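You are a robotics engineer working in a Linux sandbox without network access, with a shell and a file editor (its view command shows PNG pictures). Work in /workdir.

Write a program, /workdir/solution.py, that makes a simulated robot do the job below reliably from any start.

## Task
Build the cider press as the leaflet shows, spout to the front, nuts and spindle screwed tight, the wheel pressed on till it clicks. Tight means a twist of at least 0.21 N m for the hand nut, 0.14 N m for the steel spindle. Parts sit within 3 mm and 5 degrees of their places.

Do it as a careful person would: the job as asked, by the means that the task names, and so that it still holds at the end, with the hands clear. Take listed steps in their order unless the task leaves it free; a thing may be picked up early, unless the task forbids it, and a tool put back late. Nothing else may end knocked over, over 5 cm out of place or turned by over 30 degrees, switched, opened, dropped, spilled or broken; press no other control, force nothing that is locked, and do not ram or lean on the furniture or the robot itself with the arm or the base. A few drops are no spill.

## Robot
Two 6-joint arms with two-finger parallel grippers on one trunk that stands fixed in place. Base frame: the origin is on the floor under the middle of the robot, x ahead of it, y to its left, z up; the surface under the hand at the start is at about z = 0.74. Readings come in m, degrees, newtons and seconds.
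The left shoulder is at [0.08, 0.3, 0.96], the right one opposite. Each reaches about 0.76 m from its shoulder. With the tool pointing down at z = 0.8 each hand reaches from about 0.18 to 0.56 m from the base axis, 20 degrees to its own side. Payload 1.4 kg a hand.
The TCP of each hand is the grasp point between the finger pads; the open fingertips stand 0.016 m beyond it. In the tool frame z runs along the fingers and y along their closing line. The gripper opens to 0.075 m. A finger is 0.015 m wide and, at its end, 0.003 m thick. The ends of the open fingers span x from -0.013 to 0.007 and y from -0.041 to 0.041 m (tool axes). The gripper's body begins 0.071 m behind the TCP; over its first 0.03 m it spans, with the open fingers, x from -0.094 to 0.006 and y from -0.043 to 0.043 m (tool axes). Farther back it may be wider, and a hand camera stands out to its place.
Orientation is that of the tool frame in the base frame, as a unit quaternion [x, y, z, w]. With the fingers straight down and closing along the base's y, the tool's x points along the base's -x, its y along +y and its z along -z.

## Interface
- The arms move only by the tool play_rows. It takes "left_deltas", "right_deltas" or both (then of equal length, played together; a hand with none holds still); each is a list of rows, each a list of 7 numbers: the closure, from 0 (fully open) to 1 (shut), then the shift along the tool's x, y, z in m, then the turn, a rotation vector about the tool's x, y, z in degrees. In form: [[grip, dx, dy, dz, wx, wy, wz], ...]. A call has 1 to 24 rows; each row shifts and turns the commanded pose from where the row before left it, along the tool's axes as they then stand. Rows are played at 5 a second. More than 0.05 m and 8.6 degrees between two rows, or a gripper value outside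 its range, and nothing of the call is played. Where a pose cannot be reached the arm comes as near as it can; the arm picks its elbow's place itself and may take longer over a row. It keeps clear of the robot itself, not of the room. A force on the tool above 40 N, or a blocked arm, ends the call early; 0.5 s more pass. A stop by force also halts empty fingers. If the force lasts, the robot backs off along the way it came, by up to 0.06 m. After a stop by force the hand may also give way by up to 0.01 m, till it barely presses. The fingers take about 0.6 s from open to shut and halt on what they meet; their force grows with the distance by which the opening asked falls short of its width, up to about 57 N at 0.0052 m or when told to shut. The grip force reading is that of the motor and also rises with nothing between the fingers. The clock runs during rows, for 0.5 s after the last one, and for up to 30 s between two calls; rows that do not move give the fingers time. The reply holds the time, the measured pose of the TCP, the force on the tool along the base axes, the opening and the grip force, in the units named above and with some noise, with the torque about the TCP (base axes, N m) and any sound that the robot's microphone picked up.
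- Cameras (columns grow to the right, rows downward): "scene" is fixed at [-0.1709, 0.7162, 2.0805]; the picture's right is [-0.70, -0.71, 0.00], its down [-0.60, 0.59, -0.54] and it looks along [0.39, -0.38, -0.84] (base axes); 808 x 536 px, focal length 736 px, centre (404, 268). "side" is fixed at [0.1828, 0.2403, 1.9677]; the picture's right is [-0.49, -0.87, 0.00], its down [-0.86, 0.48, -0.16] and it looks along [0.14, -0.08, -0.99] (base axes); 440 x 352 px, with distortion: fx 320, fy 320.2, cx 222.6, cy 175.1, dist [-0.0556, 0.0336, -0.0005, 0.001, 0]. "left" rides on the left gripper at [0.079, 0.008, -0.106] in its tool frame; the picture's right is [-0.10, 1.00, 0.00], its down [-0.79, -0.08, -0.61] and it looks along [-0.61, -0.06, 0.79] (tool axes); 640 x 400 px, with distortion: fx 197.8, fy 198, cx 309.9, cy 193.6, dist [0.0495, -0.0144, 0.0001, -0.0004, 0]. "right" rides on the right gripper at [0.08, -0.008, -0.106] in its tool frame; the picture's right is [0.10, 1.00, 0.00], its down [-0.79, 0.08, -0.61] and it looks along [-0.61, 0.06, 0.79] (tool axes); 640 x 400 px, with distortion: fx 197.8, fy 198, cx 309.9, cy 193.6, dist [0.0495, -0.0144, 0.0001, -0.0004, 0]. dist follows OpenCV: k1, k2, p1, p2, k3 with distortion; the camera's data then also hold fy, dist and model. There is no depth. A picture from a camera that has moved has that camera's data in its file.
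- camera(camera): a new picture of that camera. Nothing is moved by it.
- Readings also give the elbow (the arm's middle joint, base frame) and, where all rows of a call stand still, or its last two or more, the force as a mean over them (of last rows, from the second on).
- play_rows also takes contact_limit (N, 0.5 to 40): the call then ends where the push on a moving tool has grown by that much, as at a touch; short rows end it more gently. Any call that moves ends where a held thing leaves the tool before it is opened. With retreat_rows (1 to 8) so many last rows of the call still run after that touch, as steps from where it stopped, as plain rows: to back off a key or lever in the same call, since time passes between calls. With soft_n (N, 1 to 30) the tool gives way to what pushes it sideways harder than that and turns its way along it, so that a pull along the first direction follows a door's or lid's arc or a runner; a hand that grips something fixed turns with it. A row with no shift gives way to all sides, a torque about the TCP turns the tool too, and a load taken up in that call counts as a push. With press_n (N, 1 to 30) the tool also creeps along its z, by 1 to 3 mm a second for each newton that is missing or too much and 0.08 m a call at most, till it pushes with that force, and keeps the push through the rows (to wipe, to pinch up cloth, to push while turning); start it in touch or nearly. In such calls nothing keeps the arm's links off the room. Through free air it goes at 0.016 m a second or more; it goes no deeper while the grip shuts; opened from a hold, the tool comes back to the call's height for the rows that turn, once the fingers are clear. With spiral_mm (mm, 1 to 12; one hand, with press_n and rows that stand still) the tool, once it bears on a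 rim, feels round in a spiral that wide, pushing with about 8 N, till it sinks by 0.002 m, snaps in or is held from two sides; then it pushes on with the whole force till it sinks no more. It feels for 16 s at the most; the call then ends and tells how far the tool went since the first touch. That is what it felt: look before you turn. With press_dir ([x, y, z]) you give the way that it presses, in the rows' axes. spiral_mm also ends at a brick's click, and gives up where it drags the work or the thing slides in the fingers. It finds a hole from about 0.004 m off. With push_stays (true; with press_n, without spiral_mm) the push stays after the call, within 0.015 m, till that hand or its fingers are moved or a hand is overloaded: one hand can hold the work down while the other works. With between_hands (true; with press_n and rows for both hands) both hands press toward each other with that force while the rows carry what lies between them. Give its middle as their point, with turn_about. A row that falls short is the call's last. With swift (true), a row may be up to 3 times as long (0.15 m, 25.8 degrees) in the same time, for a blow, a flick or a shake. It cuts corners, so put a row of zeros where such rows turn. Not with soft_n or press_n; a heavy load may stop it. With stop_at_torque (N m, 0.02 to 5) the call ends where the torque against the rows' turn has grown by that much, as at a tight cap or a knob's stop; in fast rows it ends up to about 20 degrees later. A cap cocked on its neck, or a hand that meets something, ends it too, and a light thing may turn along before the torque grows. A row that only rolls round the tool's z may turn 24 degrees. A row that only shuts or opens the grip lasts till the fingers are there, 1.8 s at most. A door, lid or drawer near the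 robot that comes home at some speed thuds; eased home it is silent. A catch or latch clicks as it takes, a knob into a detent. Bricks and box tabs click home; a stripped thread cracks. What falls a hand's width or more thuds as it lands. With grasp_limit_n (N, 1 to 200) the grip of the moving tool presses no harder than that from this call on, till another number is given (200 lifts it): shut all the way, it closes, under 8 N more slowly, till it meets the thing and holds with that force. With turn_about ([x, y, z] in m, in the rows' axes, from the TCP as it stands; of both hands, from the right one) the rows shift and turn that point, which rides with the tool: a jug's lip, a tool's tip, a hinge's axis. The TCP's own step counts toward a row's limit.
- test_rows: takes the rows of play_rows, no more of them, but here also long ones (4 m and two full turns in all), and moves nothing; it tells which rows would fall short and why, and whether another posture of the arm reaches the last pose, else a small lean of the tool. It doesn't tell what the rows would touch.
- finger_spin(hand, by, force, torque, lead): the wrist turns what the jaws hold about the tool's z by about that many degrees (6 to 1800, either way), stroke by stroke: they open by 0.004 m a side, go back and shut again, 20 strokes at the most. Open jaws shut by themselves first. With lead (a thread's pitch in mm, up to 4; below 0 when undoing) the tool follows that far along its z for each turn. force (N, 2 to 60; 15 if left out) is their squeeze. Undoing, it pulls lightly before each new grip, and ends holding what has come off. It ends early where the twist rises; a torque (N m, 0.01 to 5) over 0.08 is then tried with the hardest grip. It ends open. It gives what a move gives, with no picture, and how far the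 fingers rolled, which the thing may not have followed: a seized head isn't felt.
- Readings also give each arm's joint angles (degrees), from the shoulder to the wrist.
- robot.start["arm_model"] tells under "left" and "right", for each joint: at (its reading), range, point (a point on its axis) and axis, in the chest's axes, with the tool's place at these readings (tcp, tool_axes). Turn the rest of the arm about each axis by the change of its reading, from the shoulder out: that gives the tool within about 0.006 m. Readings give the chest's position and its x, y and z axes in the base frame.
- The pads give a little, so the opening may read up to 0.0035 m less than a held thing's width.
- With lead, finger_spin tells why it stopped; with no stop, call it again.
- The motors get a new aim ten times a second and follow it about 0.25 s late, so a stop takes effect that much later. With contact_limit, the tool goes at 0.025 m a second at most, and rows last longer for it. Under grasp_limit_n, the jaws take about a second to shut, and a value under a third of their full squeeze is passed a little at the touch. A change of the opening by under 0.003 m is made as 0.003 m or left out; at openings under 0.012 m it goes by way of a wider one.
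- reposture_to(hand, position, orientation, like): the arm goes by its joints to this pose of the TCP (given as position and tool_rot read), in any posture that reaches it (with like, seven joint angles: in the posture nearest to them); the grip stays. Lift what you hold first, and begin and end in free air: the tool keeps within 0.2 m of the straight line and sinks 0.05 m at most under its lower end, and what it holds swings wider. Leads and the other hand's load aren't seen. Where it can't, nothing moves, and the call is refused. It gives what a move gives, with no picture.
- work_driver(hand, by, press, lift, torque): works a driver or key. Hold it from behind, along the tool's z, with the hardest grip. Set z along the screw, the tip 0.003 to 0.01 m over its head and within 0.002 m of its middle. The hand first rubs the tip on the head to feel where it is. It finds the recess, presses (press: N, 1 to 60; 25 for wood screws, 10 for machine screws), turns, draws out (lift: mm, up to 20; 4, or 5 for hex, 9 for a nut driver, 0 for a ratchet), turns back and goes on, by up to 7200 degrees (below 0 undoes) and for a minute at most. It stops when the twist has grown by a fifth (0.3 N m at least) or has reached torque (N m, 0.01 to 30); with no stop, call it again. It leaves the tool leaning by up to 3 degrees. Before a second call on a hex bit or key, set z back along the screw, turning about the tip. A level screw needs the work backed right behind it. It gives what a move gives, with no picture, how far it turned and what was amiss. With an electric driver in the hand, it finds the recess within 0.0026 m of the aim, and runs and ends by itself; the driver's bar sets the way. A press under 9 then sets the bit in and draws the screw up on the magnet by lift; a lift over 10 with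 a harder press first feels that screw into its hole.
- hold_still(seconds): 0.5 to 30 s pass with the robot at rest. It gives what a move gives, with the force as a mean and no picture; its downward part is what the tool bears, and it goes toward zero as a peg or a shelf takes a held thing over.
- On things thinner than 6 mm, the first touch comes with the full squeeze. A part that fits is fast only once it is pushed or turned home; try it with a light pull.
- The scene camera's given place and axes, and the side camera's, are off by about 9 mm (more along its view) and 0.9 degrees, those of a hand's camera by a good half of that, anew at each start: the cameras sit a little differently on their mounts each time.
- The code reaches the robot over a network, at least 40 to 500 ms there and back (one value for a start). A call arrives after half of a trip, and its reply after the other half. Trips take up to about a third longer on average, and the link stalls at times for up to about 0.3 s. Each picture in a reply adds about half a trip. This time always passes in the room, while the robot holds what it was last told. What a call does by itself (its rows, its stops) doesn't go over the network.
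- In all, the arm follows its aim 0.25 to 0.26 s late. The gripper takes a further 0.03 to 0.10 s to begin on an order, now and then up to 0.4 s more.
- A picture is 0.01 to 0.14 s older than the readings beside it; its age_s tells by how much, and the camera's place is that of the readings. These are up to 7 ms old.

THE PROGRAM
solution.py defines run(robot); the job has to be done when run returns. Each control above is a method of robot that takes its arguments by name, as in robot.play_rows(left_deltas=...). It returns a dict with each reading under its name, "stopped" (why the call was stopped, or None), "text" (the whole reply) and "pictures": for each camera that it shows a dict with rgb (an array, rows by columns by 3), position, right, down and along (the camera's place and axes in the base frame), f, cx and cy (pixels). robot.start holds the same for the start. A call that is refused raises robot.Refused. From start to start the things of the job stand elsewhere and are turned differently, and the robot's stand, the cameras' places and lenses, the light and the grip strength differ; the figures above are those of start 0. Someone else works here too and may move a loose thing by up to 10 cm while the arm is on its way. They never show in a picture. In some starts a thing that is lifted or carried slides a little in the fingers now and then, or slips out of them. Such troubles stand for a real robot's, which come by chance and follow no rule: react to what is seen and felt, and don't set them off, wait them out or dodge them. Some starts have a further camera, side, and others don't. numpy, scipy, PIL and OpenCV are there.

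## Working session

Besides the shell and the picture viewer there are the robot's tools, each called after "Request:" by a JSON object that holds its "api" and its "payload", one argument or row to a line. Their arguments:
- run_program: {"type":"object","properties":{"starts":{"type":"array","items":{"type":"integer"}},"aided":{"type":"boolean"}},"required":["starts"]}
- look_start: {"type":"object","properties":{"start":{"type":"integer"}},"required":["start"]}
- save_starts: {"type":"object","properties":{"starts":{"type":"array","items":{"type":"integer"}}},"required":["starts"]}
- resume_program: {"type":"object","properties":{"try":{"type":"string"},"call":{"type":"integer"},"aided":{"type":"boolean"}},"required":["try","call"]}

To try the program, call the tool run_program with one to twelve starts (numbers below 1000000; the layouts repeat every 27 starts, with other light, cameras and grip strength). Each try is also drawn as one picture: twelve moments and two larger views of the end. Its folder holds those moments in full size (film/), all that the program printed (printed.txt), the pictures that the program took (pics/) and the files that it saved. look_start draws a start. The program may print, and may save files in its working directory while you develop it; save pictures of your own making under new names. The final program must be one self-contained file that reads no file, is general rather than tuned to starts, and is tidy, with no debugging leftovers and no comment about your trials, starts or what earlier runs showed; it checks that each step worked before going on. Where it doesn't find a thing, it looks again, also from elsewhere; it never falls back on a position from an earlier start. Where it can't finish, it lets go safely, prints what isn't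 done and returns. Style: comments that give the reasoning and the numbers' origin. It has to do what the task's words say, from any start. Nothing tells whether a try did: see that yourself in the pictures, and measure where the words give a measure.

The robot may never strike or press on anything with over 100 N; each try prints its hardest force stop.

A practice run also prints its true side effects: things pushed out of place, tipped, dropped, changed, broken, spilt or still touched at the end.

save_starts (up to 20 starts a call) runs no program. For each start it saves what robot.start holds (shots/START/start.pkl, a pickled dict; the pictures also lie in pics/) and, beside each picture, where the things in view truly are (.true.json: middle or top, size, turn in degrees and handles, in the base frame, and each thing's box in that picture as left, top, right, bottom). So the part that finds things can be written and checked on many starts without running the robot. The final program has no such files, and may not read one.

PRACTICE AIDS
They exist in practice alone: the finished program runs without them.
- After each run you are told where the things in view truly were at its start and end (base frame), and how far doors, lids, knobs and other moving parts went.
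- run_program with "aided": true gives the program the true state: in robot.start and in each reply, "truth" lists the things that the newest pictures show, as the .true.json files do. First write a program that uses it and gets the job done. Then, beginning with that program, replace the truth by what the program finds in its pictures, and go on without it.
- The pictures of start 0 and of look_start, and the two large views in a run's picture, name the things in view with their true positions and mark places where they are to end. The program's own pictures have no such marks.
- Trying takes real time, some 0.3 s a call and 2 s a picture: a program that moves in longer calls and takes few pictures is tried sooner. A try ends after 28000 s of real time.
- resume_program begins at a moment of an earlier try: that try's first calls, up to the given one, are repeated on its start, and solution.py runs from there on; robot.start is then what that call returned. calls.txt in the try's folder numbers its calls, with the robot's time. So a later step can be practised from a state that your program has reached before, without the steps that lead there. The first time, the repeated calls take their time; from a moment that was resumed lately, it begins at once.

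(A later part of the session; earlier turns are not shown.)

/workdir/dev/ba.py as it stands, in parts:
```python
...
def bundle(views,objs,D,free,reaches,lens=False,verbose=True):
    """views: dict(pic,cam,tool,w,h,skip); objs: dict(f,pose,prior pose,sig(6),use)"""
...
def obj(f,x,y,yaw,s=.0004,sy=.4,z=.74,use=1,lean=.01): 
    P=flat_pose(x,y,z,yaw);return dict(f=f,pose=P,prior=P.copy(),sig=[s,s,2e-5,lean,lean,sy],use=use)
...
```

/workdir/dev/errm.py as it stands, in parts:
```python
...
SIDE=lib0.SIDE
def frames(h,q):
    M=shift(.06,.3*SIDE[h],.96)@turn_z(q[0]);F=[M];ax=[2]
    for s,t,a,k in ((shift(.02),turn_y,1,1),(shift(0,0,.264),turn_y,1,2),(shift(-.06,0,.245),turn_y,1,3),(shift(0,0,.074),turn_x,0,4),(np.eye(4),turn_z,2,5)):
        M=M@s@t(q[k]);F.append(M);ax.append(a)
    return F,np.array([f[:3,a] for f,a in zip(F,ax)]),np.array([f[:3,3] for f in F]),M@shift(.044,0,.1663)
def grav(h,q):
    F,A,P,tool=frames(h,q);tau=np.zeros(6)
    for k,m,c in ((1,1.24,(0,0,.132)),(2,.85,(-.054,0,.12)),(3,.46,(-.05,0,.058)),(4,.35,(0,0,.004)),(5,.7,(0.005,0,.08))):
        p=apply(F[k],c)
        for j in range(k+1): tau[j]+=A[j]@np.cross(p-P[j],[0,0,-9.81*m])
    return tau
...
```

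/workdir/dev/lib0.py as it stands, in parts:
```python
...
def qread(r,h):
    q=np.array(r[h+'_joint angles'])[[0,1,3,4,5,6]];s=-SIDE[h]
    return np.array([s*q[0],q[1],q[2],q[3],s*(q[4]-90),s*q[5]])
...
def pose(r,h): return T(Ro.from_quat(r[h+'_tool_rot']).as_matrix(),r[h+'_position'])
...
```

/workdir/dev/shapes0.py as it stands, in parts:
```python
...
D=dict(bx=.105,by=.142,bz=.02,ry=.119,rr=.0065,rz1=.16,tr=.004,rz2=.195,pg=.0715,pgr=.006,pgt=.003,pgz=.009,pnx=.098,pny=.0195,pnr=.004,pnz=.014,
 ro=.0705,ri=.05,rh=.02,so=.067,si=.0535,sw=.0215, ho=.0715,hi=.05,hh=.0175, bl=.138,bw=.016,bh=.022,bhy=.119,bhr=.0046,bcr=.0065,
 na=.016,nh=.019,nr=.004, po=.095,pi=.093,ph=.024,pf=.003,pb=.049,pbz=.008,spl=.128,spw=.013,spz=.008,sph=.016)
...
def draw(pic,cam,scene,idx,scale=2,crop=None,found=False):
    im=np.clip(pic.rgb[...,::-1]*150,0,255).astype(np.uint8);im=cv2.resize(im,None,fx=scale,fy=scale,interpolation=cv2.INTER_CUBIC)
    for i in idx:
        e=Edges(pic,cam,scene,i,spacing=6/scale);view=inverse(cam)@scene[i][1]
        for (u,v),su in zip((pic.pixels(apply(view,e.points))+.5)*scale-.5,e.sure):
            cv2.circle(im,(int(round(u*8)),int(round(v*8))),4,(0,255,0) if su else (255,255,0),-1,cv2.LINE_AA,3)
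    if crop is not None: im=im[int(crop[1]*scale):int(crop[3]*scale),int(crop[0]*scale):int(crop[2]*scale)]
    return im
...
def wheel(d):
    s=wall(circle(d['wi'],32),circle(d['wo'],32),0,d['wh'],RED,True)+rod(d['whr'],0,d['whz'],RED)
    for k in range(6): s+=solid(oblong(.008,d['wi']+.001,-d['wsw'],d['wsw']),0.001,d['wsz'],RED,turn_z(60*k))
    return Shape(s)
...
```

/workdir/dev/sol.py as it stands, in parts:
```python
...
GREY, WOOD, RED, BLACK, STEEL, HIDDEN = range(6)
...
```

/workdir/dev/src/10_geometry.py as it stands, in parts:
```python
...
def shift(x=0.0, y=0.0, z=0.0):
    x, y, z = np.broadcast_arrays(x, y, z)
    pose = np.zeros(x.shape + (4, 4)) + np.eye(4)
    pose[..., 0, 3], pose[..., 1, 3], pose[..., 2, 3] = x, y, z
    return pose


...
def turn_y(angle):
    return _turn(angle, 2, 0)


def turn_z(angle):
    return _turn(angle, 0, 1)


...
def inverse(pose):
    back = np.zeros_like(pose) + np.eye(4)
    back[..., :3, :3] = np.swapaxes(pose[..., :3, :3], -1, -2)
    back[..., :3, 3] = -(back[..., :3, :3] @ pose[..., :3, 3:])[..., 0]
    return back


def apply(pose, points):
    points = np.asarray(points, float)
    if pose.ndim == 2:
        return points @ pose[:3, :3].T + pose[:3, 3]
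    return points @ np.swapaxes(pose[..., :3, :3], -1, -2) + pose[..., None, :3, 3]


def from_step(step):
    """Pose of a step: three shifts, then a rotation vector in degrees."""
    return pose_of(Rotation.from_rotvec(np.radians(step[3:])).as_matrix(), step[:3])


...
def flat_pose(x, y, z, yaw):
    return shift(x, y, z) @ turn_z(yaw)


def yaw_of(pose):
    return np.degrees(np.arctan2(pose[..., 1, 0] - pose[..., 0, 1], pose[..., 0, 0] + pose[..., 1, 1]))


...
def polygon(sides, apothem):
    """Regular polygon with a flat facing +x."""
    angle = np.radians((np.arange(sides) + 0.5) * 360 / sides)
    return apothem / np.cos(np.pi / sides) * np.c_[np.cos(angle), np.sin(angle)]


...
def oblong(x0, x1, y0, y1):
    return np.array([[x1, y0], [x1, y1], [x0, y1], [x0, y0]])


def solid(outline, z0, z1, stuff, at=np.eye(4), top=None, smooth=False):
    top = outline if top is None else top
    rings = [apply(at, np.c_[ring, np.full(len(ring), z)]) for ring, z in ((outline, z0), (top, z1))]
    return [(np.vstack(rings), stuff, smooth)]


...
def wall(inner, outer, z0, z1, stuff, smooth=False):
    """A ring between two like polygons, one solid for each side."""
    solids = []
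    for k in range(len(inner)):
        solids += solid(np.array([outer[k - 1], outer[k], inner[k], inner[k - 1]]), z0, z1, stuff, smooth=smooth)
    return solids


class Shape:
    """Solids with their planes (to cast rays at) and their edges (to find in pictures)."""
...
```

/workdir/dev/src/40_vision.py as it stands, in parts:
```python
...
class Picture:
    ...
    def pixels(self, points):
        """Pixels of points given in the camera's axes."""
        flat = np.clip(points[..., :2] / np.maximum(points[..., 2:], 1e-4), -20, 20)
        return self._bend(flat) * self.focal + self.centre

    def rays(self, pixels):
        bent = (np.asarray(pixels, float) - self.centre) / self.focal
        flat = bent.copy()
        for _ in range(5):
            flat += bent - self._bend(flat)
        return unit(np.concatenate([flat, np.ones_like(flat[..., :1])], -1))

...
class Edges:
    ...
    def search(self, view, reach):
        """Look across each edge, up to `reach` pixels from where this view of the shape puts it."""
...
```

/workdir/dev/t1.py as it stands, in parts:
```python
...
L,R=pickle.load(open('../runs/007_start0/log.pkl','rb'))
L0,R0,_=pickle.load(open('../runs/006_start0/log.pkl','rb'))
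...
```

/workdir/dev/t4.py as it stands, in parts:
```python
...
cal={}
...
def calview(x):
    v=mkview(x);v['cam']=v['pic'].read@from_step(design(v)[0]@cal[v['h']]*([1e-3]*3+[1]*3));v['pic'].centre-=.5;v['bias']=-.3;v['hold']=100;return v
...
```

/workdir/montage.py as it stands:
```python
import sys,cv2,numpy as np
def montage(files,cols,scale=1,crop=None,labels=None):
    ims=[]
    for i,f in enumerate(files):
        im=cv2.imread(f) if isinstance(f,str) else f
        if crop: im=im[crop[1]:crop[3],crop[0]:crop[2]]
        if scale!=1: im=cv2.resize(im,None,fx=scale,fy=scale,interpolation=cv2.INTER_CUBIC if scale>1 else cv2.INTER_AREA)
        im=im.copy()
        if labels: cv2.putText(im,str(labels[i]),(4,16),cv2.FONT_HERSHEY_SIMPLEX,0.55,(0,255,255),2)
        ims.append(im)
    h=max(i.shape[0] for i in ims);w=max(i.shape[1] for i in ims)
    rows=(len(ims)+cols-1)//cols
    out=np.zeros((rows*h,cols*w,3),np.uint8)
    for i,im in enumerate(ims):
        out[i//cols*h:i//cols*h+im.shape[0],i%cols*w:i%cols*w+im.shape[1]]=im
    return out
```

View /workdir/tmp/a.png

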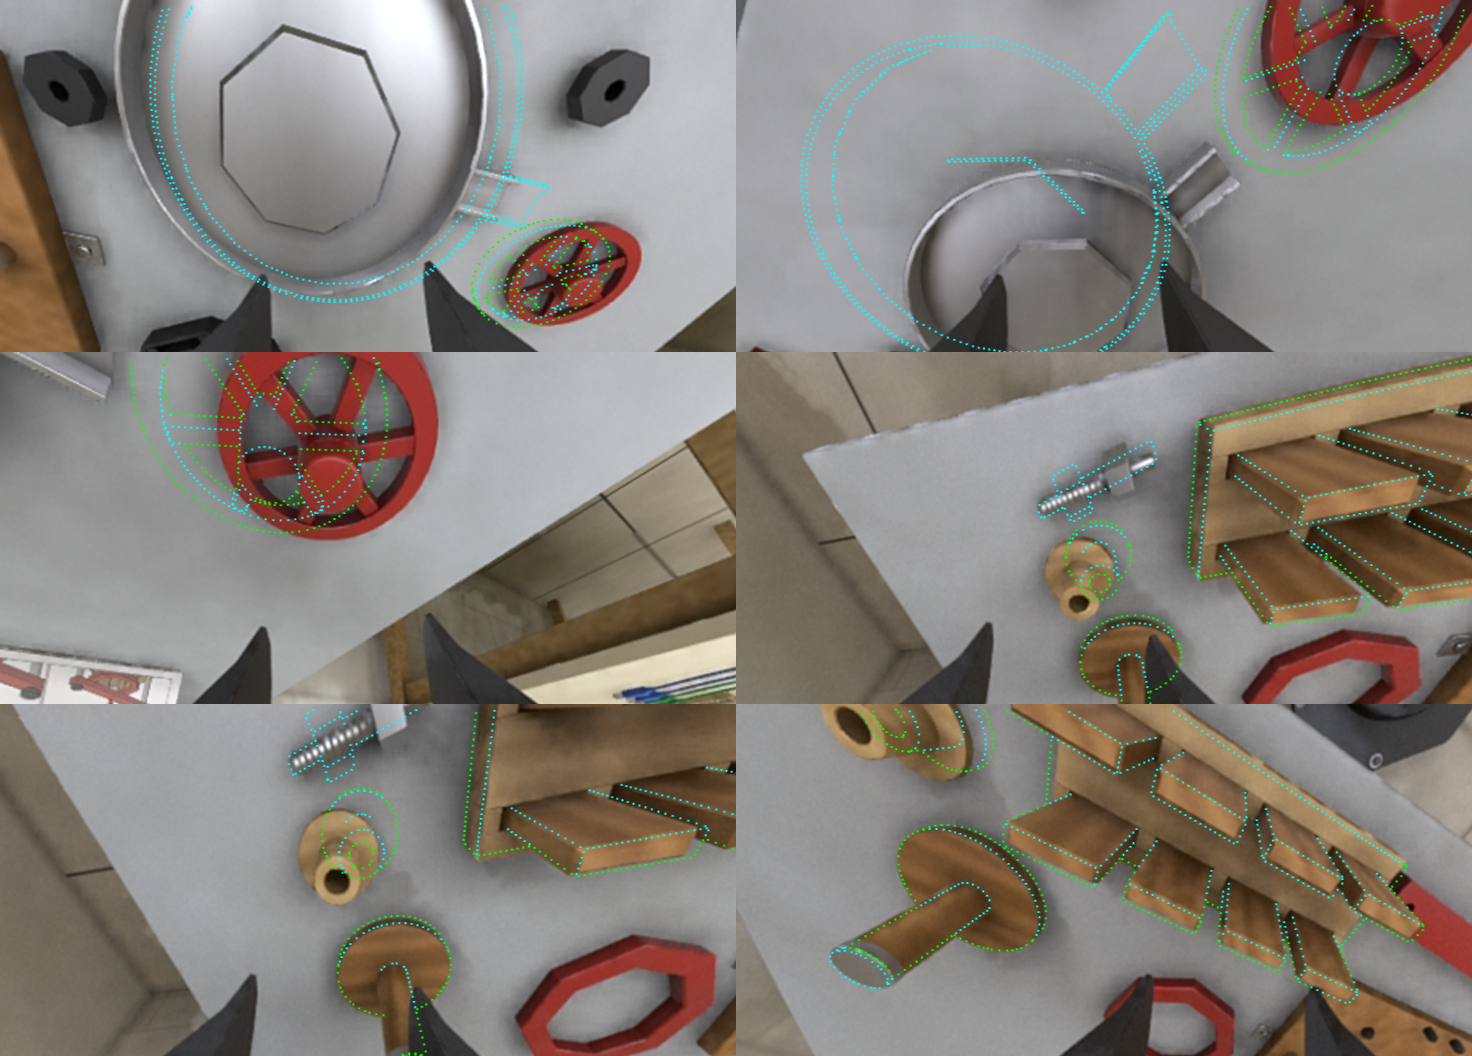

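```bash
cd /workdir/dev; cat > t5.py <<'E'
from errm import *
import shapes0
views,objs,D1=pickle.load(open('ba2.pkl','rb'));D.update(D1)
def bp(v,uv,z):
    r=v['cam'][:3,:3]@v['pic'].rays(np.array(uv,float));c=v['cam'][:3,3];return c+r*(z-c[2])/r[2]
w=bp(views[64],(100+332/1.6,(483-352)/1.6),.768);ho=bp(views[66],(100+338/1.6,(845-704)/1.6),.748);print(w,ho)
D.update(oz1=.06,hb=0.,bb=0.,nb=0.)
def hoop2(d): return Shape(wall(polygon(8,d['hi']),polygon(8,d['ho']),d['hb'],d['hh'],RED))
def beam2(d): return Shape(solid(oblong(-d['bl'],d['bl'],-d['bw'],d['bw']),d['bb'],d['bh'],RED))
def nut2(d): return Shape(solid(polygon(8,d['na']),d['nb'],d['nh'],BLACK))
objs[2]['f']=hoop2;objs[3]['f']=beam2;objs[4]['f']=objs[5]['f']=nut2
objs[6]=obj(pan,.39,.4055,-90);objs[7]=obj(wheel,w[0],w[1],10,.02,30);objs[10]=obj(holder,ho[0],ho[1],0,.02)
sp=shift(.298,-.366,.751)@turn_z(103)@turn_y(82)@shift(0,0,-.0395);objs[11]=dict(f=spindle,pose=sp,prior=sp,sig=[.003]*3+[3,3,30])
objs.append(obj(pan,.444,.4115,-90,.002,1))
for i,v in enumerate(views):
    moved=i>=44 and i!=59
    v['skip']=[6] if moved else [20]
good=[v for v in views if v['q']>.7] if 0 else [v for v in views if v.get('q',1)>.7]
import ba
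# the two pans must not hide each other
_E=ba.Edges
def E2(pic,cam,scene,i,**k):
    v=[v for v in views if v['pic'] is pic][0];sc=[(s,shift(0,0,-5) if j in v['skip'] else p) for j,(s,p) in enumerate(scene)];return _E(pic,cam,sc,i,**k)
ba.Edges=E2;shapes0.Edges=E2
best=[]
for y in range(0,60,10):
    P=flat_pose(w[0],w[1],.74,y);v=views[64];e=_E(v['pic'],v['cam'],[(wheel(D),P)],0).search(inverse(v['cam'])@P,3);best.append(e.strength[e.sure].mean())
objs[7]=obj(wheel,w[0],w[1],10*np.argmax(best),.02,30)
bundle(good,objs,D,'wo wi or0 or1 oz1 oz0 kx ky'.split(),[8,6,6,4])
free='bx by bz ry rr rz1 tr rz2 ro ri rh ho hi hh hb bl bw bh bb na nh nb po pi ph pf pb pbz spl spw spz sph wo wi wh whr whz wsw wsz ar ah asr asz acr acz sx sy sz kx ky kz or0 oz0 or1 oz1 ohr dr dz da dh dp dt'.split()
bundle(good,objs,D,free,[4,4,3,3,2,2])
for o in objs[6:12]: print(o['pose'][:3,3]*1e3,yaw_of(o['pose']))
def show(v,c,s=2): return draw(v['pic'],v['cam'],v['scene'],range(6,21),s,c)
cv2.imwrite('../tmp/a.png',montage([show(views[i],c) for i,c in ((59,(150,0,520,220)),(60,(50,0,420,220)),(64,(150,0,520,130)),(65,(220,30,590,190)))],2))
for v in views: v.pop('scene',None)
for o in objs: o['f']=o['f'].__name__
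pickle.dump((views,objs,D),open('ba3.pkl','wb'))
E
time python3 t5.py
```

```text
[0.43 0.61 0.77] [ 0.35 -0.38  0.75]
8 q 0.77 rms 0.331
6 q 0.855 rms 0.323
6 q 0.877 rms 0.315
4 q 0.893 rms 0.312
{'wo': 43.7, 'wi': 35.3, 'or0': 28.4, 'or1': 14.1, 'oz1': 49.7, 'oz0': 7.9, 'kx': 111.7, 'ky': 46.1}
4 q 0.895 rms 0.311
4 q 0.905 rms 0.306
3 q 0.909 rms 0.304
3 q 0.91 rms 0.299
2 q 0.909 rms 0.298
2 q 0.908 rms 0.294
{'bx': 111.5, 'by': 147.5, 'bz': 19.6, 'ry': 122.4, 'rr': 7.9, 'rz1': 163.8, 'tr': 3.5, 'rz2': 202.6, 'ro': 70.5, 'ri': 50.4, 'rh': 19.7, 'ho': 71.6, 'hi': 50.3, 'hh': 14.8, 'hb': -0.8, 'bl': 138.4, 'bw': 16.2, 'bh': 20.4, 'bb': -0.3, 'na': 14.8, 'nh': 16.9, 'nb': 4.3, 'po': 94.7, 'pi': 92.5, 'ph': 22.6, 'pf': 2.8, 'pb': 49.7, 'pbz': 7.4, 'spl': 127.4, 'spw': 12.1, 'spz': 9.9, 'sph': 14.0, 'wo': 44.1, 'wi': 35.0, 'wh': 8.5, 'whr': 12.8, 'whz': 22.4, 'wsw': 3.9, 'wsz': 6.8, 'ar': 48.9, 'ah': 13.4, 'asr': 14.0, 'asz': 113.1, 'acr': 14.5, 'acz': 113.8, 'sx': 20.1, 'sy': 5.0, 'sz': 96.6, 'kx': 112.2, 'ky': 46.2, 'kz': 28.6, 'or0': 28.3, 'oz0': 6.6, 'or1': 14.3, 'oz1': 48.4, 'ohr': 7.7, 'dr': 5.5, 'dz': 46.2, 'da': 13.0, 'dh': 63.5, 'dp': 3.9, 'dt': 78.4}
[390.31 404.87 740.  ] -89.62625520466047
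[435.59 614.79 740.  ] 11.432619438069134
[ 460.91 -353.91  740.  ] 0.002113316641399482
[ 323.85 -185.96  740.  ] -90.03328242624693
[ 359.8  -384.84  740.  ] 0.003656595643736847
[ 306.46 -402.96  744.66] 102.84815344102796
real	0m40.904s
user	0m41.887s
sys	0m0.344s
```

View /workdir/tmp/a.png

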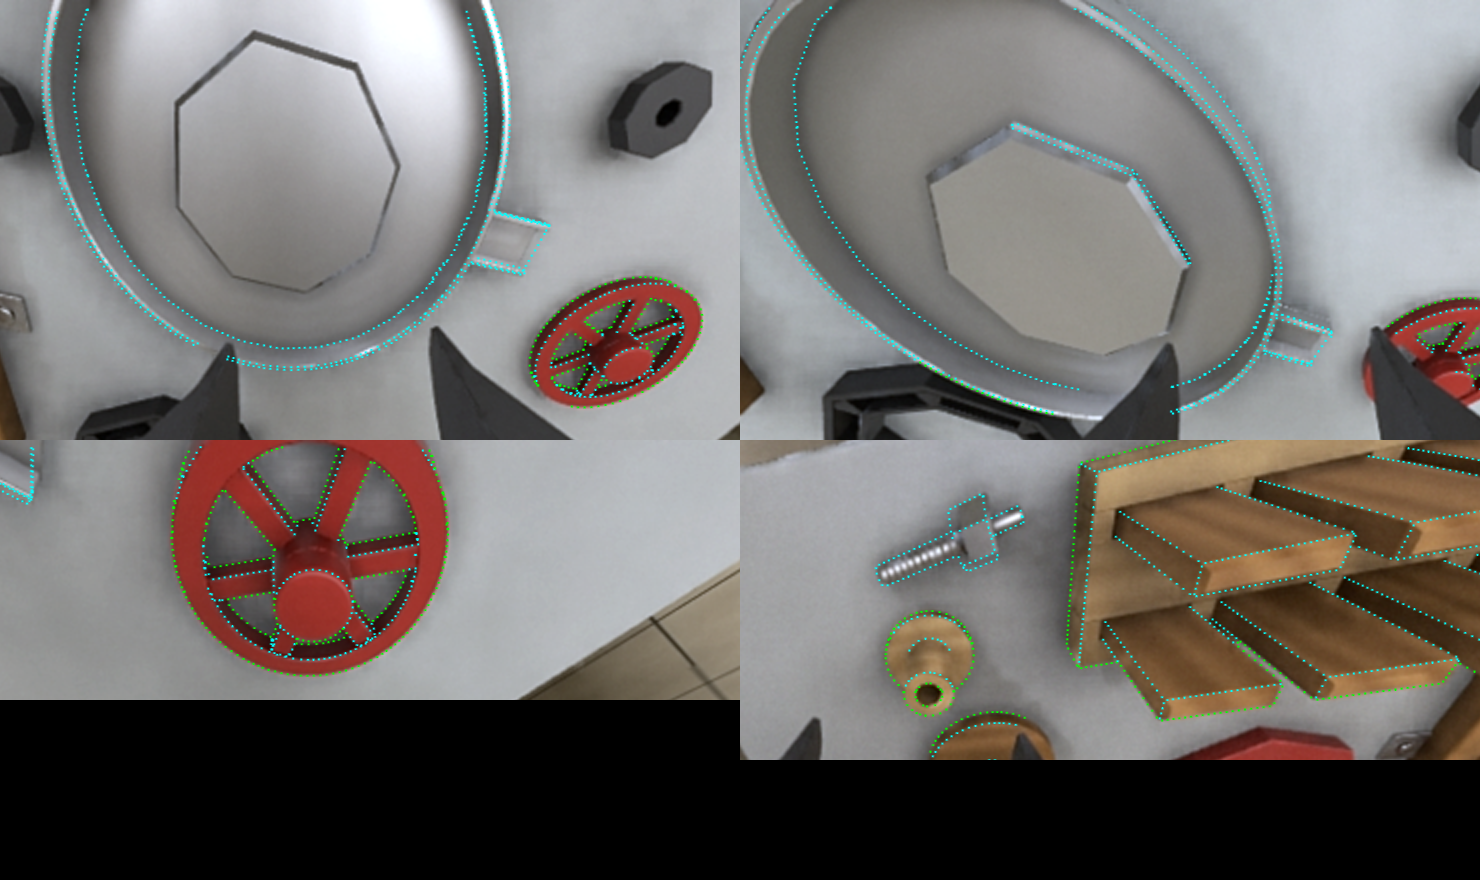

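```bash
cd /workdir/dev
cat > t6.py <<'E'
from errm import *
from t1 import L,R,L0,R0
_,_,st=pickle.load(open('../runs/006_start0/log.pkl','rb'))
L8,R8=pickle.load(open('../runs/007_start8/log.pkl','rb'))
for name,xs in (('L0',L[:22]+L0[:15]),('R0',R[:22]+R0[:8]),('L8',L8),('R8',R8)):
    lag=[];tau=[];dq=[];g=[];prev=None
    for x in xs:
        h=x['h'];q=lib0.qread(x['r'],h);F,A,P,t=frames(h,q);f=np.array(x['r'].get(h+'_mean force',x['r'][h+'_force']));m=np.array(x['r'][h+'_torque'])
        tau.append(np.cross(A,t[:3,3]-P)@f+A@m);lag.append(lib0.ik(h,x['cmd'])-q);dq.append(q-(prev if prev is not None else q));prev=q;g.append(grav(h,q))
    lag,tau,dq,g=map(np.array,(lag,tau,dq,g))
    print(name,'kp',-(tau*lag).sum(0)/(np.radians(lag)*lag).sum(0))
    if name in('L0','R8'):
      for j in range(6):
        o=np.argsort(g[:22,j]);print(' J',j+1,' '.join('%.1f:%+.1f'%(g[i,j],lag[i,j]) for i in o if abs(dq[i,j])>4))
E
python3 t6.py; cat > t7.py <<'E'
from t4 import *
def truetool(h,r,cmd):
    x=cal[h];q=lib0.qread(r,h);tau=grav(h,q);q=q+x[6:12]+np.r_[0,x[17:22]*tau[1:]*.1]+x[22:28]*np.clip(lib0.ik(h,cmd)-q,-1,1)*.1
    S=shift(.06,.3*SIDE[h],.92);return S@from_step(np.r_[x[12:15]*1e-3,x[15:17],0])@inverse(S)@frames(h,q)[3]
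ims=[]
def lines(pic,cam,tool,w,s,c):
    im=cv2.resize(np.clip(pic.rgb[...,::-1]**.6*190,0,255).astype(np.uint8),None,fx=s,fy=s,interpolation=cv2.INTER_CUBIC)
    def L_(P,col):
        uv=(pic.pixels(apply(inverse(cam)@tool,np.array(P)*1e-3))+.5)*s-.5;cv2.polylines(im,[np.int32(uv*8)],False,col,1,cv2.LINE_AA,3)
    for k in (1,-1):
        y=k*w*500
        L_([(x,y,z) for x,z in [(5,-58),(5,-20),(4,16),(-2,16),(-13,-4),(-35,-35),(-55,-50),(-88,-58),(-88,-70),(5,-70),(5,-58)]],(0,255,0))
        L_([(4,y+k*2,16),(5,y+k*10,-20),(5,y+k*24,-55),(5,y+k*24,-70),(-88,y+k*24,-70)],(0,255,255))
    L_([(-94,43,-71),(6,43,-71),(6,-43,-71),(-94,-43,-71),(-94,43,-71)],(255,0,255))
    L_([(-44,0,-71),(-44,0,-166)],(255,255,0));L_([(-44+30*np.cos(a),30*np.sin(a),-120) for a in np.linspace(0,6.3,20)],(255,255,0))
    L_([(-44,0,-110),(79,8,-106)],(255,0,0))
    return im[int(c[1]*s):int(c[3]*s),int(c[0]*s):int(c[2]*s)]
for i in (22,23,25,27):
    x=R[i];v=calview(x);o=x['other'];ims.append(lines(v['pic'],v['cam'],truetool('left',o,lib0.pose(o,'left')),o['left_width'],3,(190,15,420,215)))
for x in (L[0],R0[9]):
    v=calview(x);ims.append(lines(v['pic'],v['cam'],truetool(x['h'],x['r'],x['cmd']),v['w'],2.2,(165,150,480,330)))
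cv2.imwrite('../tmp/a.png',montage(ims,2))
E
python3 t7.py
```

```text
L0 kp [12.29 -4.75 29.93 -8.41  0.9   1.55]
 J 1 0.0:-0.4 0.0:-0.0 0.0:+0.3 0.0:+0.3 0.0:+0.3 0.0:-0.3 0.0:+0.3 0.0:-0.4 0.0:+0.1 0.0:+0.4 0.0:+0.1 0.0:-0.2 0.0:+0.3 0.0:+0.2 0.0:+0.3 0.0:-0.4 0.0:+0.4
 J 2 3.3:-0.7 4.0:-1.2 5.3:-0.8 5.3:-1.1 5.5:-1.2 5.6:-0.7 6.0:+0.7 6.1:+0.8 6.6:+0.9 6.7:+0.9 6.8:-1.2 7.3:+0.9 7.3:+0.7 7.4:+0.9 7.5:+0.7 8.4:+0.8
 J 3 4.9:-1.0 5.1:-0.5 5.1:-0.7 5.2:-1.0 5.2:+1.0 5.3:-1.0 5.3:-0.9 5.3:-1.1 5.4:+0.9 5.4:-1.3 5.4:+0.9 5.5:-0.9 5.5:-1.2 5.7:+0.6 5.8:+0.6 5.8:+0.9 5.9:+1.1
 J 4 0.1:+0.8 0.5:+0.6 0.5:+0.3 0.6:+0.9 0.6:+0.9 0.6:+0.7 0.6:-0.9 0.7:+0.8 0.7:-1.2 0.7:+0.5 0.7:+0.8 0.7:+0.9 0.8:-1.1 0.9:-0.8 0.9:-1.4 1.0:-0.8 1.0:-1.2 1.0:-1.3
 J 5 -0.3:+1.3 -0.3:+1.1 -0.2:+1.0 -0.2:+1.2 -0.2:-0.9 -0.1:+0.8 -0.1:+0.8 -0.1:+0.8 -0.1:+1.0 -0.0:+1.1 -0.0:-0.9 -0.0:+0.9 0.0:-0.8 0.0:-0.9 0.0:+0.8 0.1:-1.1 0.1:-1.0 0.2:-1.1
 J 6 -0.0:+1.0 -0.0:+0.9 -0.0:+0.8 -0.0:+0.8 -0.0:+0.8 -0.0:+0.8 -0.0:+0.8 -0.0:+0.7 -0.0:-1.0 -0.0:-0.8 -0.0:-1.3 -0.0:-0.9 0.0:+1.0 0.0:-0.9 0.0:+0.8 0.0:-0.8 0.0:-0.9 0.0:-0.7 0.0:+1.0 0.0:+1.0 0.0:-0.6
R0 kp [  8.86  -8.5   27.51 -17.43   1.56   1.46]
L8 kp [  7.63  -3.56  31.99 -17.04   3.91   0.73]
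R8 kp [ 11.87  -9.44  30.01 -15.98   2.3    0.83]
 J 1 0.0:-0.6 0.0:+0.1 0.0:-0.1 0.0:+0.2 0.0:-0.4 0.0:+0.6 0.0:+0.4 0.0:+0.1 0.0:+0.5 0.0:+0.4 0.0:-0.2 0.0:+0.1 0.0:-0.8 0.0:+0.2 0.0:+0.6 0.0:-0.5
 J 2 3.8:-0.9 5.9:-1.0 6.1:-1.0 6.3:-1.5 7.0:-1.5 7.3:+1.7 7.5:-1.5 7.7:-1.3 7.9:+1.0 8.0:-1.1 8.5:-1.8 8.7:+0.9 9.7:+1.7 9.9:+1.3 10.4:+0.3
 J 3 5.2:-1.4 5.4:+1.0 5.5:-1.0 5.5:+1.0 5.6:-0.6 5.6:+1.0 5.7:+1.4 5.7:+0.8 5.8:+1.3 5.8:+0.9 5.8:+0.5 5.8:-1.6 5.8:+1.1 5.8:-1.4 5.8:-2.1 5.9:-1.1 6.0:+0.9 6.0:+1.3 6.2:+0.9 6.2:+1.4
 J 4 0.6:+1.1 0.8:+0.6 0.8:+0.5 0.8:+0.5 0.9:-0.9 0.9:+0.8 1.0:-1.2 1.0:+1.0 1.0:-1.0 1.1:-0.8 1.1:+0.8 1.1:-1.1 1.1:-0.1 1.2:+0.8 1.2:-1.2 1.2:-1.6 1.3:-1.9 1.4:-1.0 1.4:-1.4
 J 5 -0.2:+1.3 -0.1:+0.8 -0.1:+1.0 -0.0:+1.2 -0.0:+1.1 -0.0:+0.9 0.0:+0.7 0.0:-0.9 0.0:-1.0 0.0:+0.8 0.1:+1.0 0.1:-1.0 0.1:-0.8 0.1:-1.1 0.2:-0.8 0.2:-1.0 0.2:-1.3
 J 6 -0.0:+1.2 -0.0:+0.8 -0.0:-0.9 -0.0:-1.3 -0.0:-0.7 -0.0:+0.8 -0.0:+1.0 -0.0:+0.7 -0.0:-0.5 0.0:-1.0 0.0:+0.9 0.0:+1.0 0.0:+0.8 0.0:+1.1 0.0:-0.8 0.0:-0.8 0.0:+0.6 0.0:-0.8 0.0:-1.0 0.0:-0.9 0.0:-0.9
```

View /workdir/tmp/a.png

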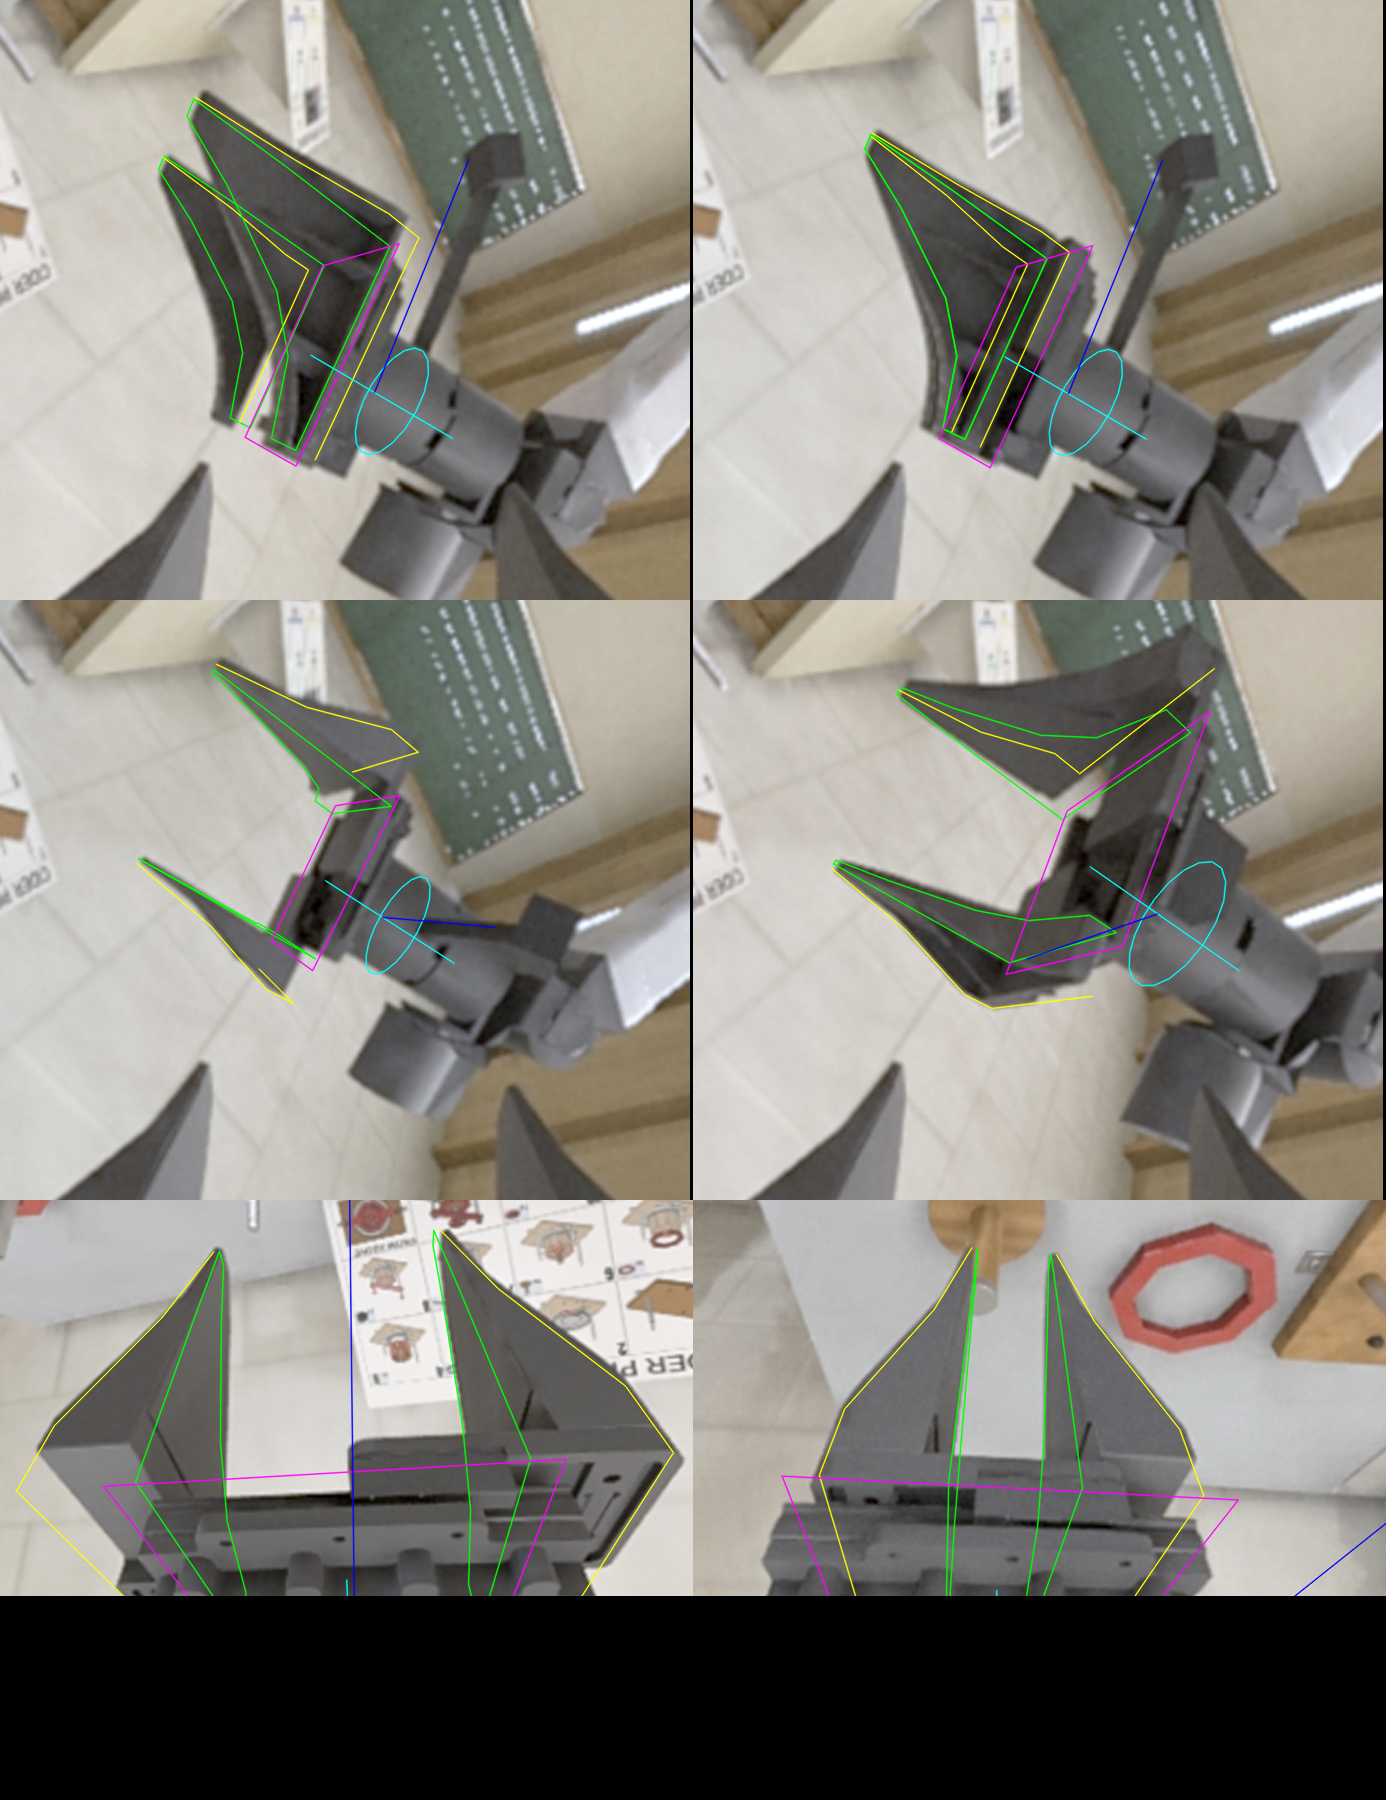

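```bash
cd /workdir; ls; ls dev dev/src runs
```

```text
dev
montage.py
pics
runs
shots
solution.py
start0
tmp
dev:
__pycache__
ba.py
ba0.pkl
ba1.pkl
ba2.pkl
ba3.pkl
build.py
errm.py
k0.py
lib0.py
shapes0.py
sol.py
src
t1.py
t2.py
t3.py
t4.py
t5.py
t6.py
t7.py

dev/src:
10_geometry.py
40_vision.py

runs:
003_start10
004_start11
004_start16
005_start0
006_start0
007_start0
007_start8
```

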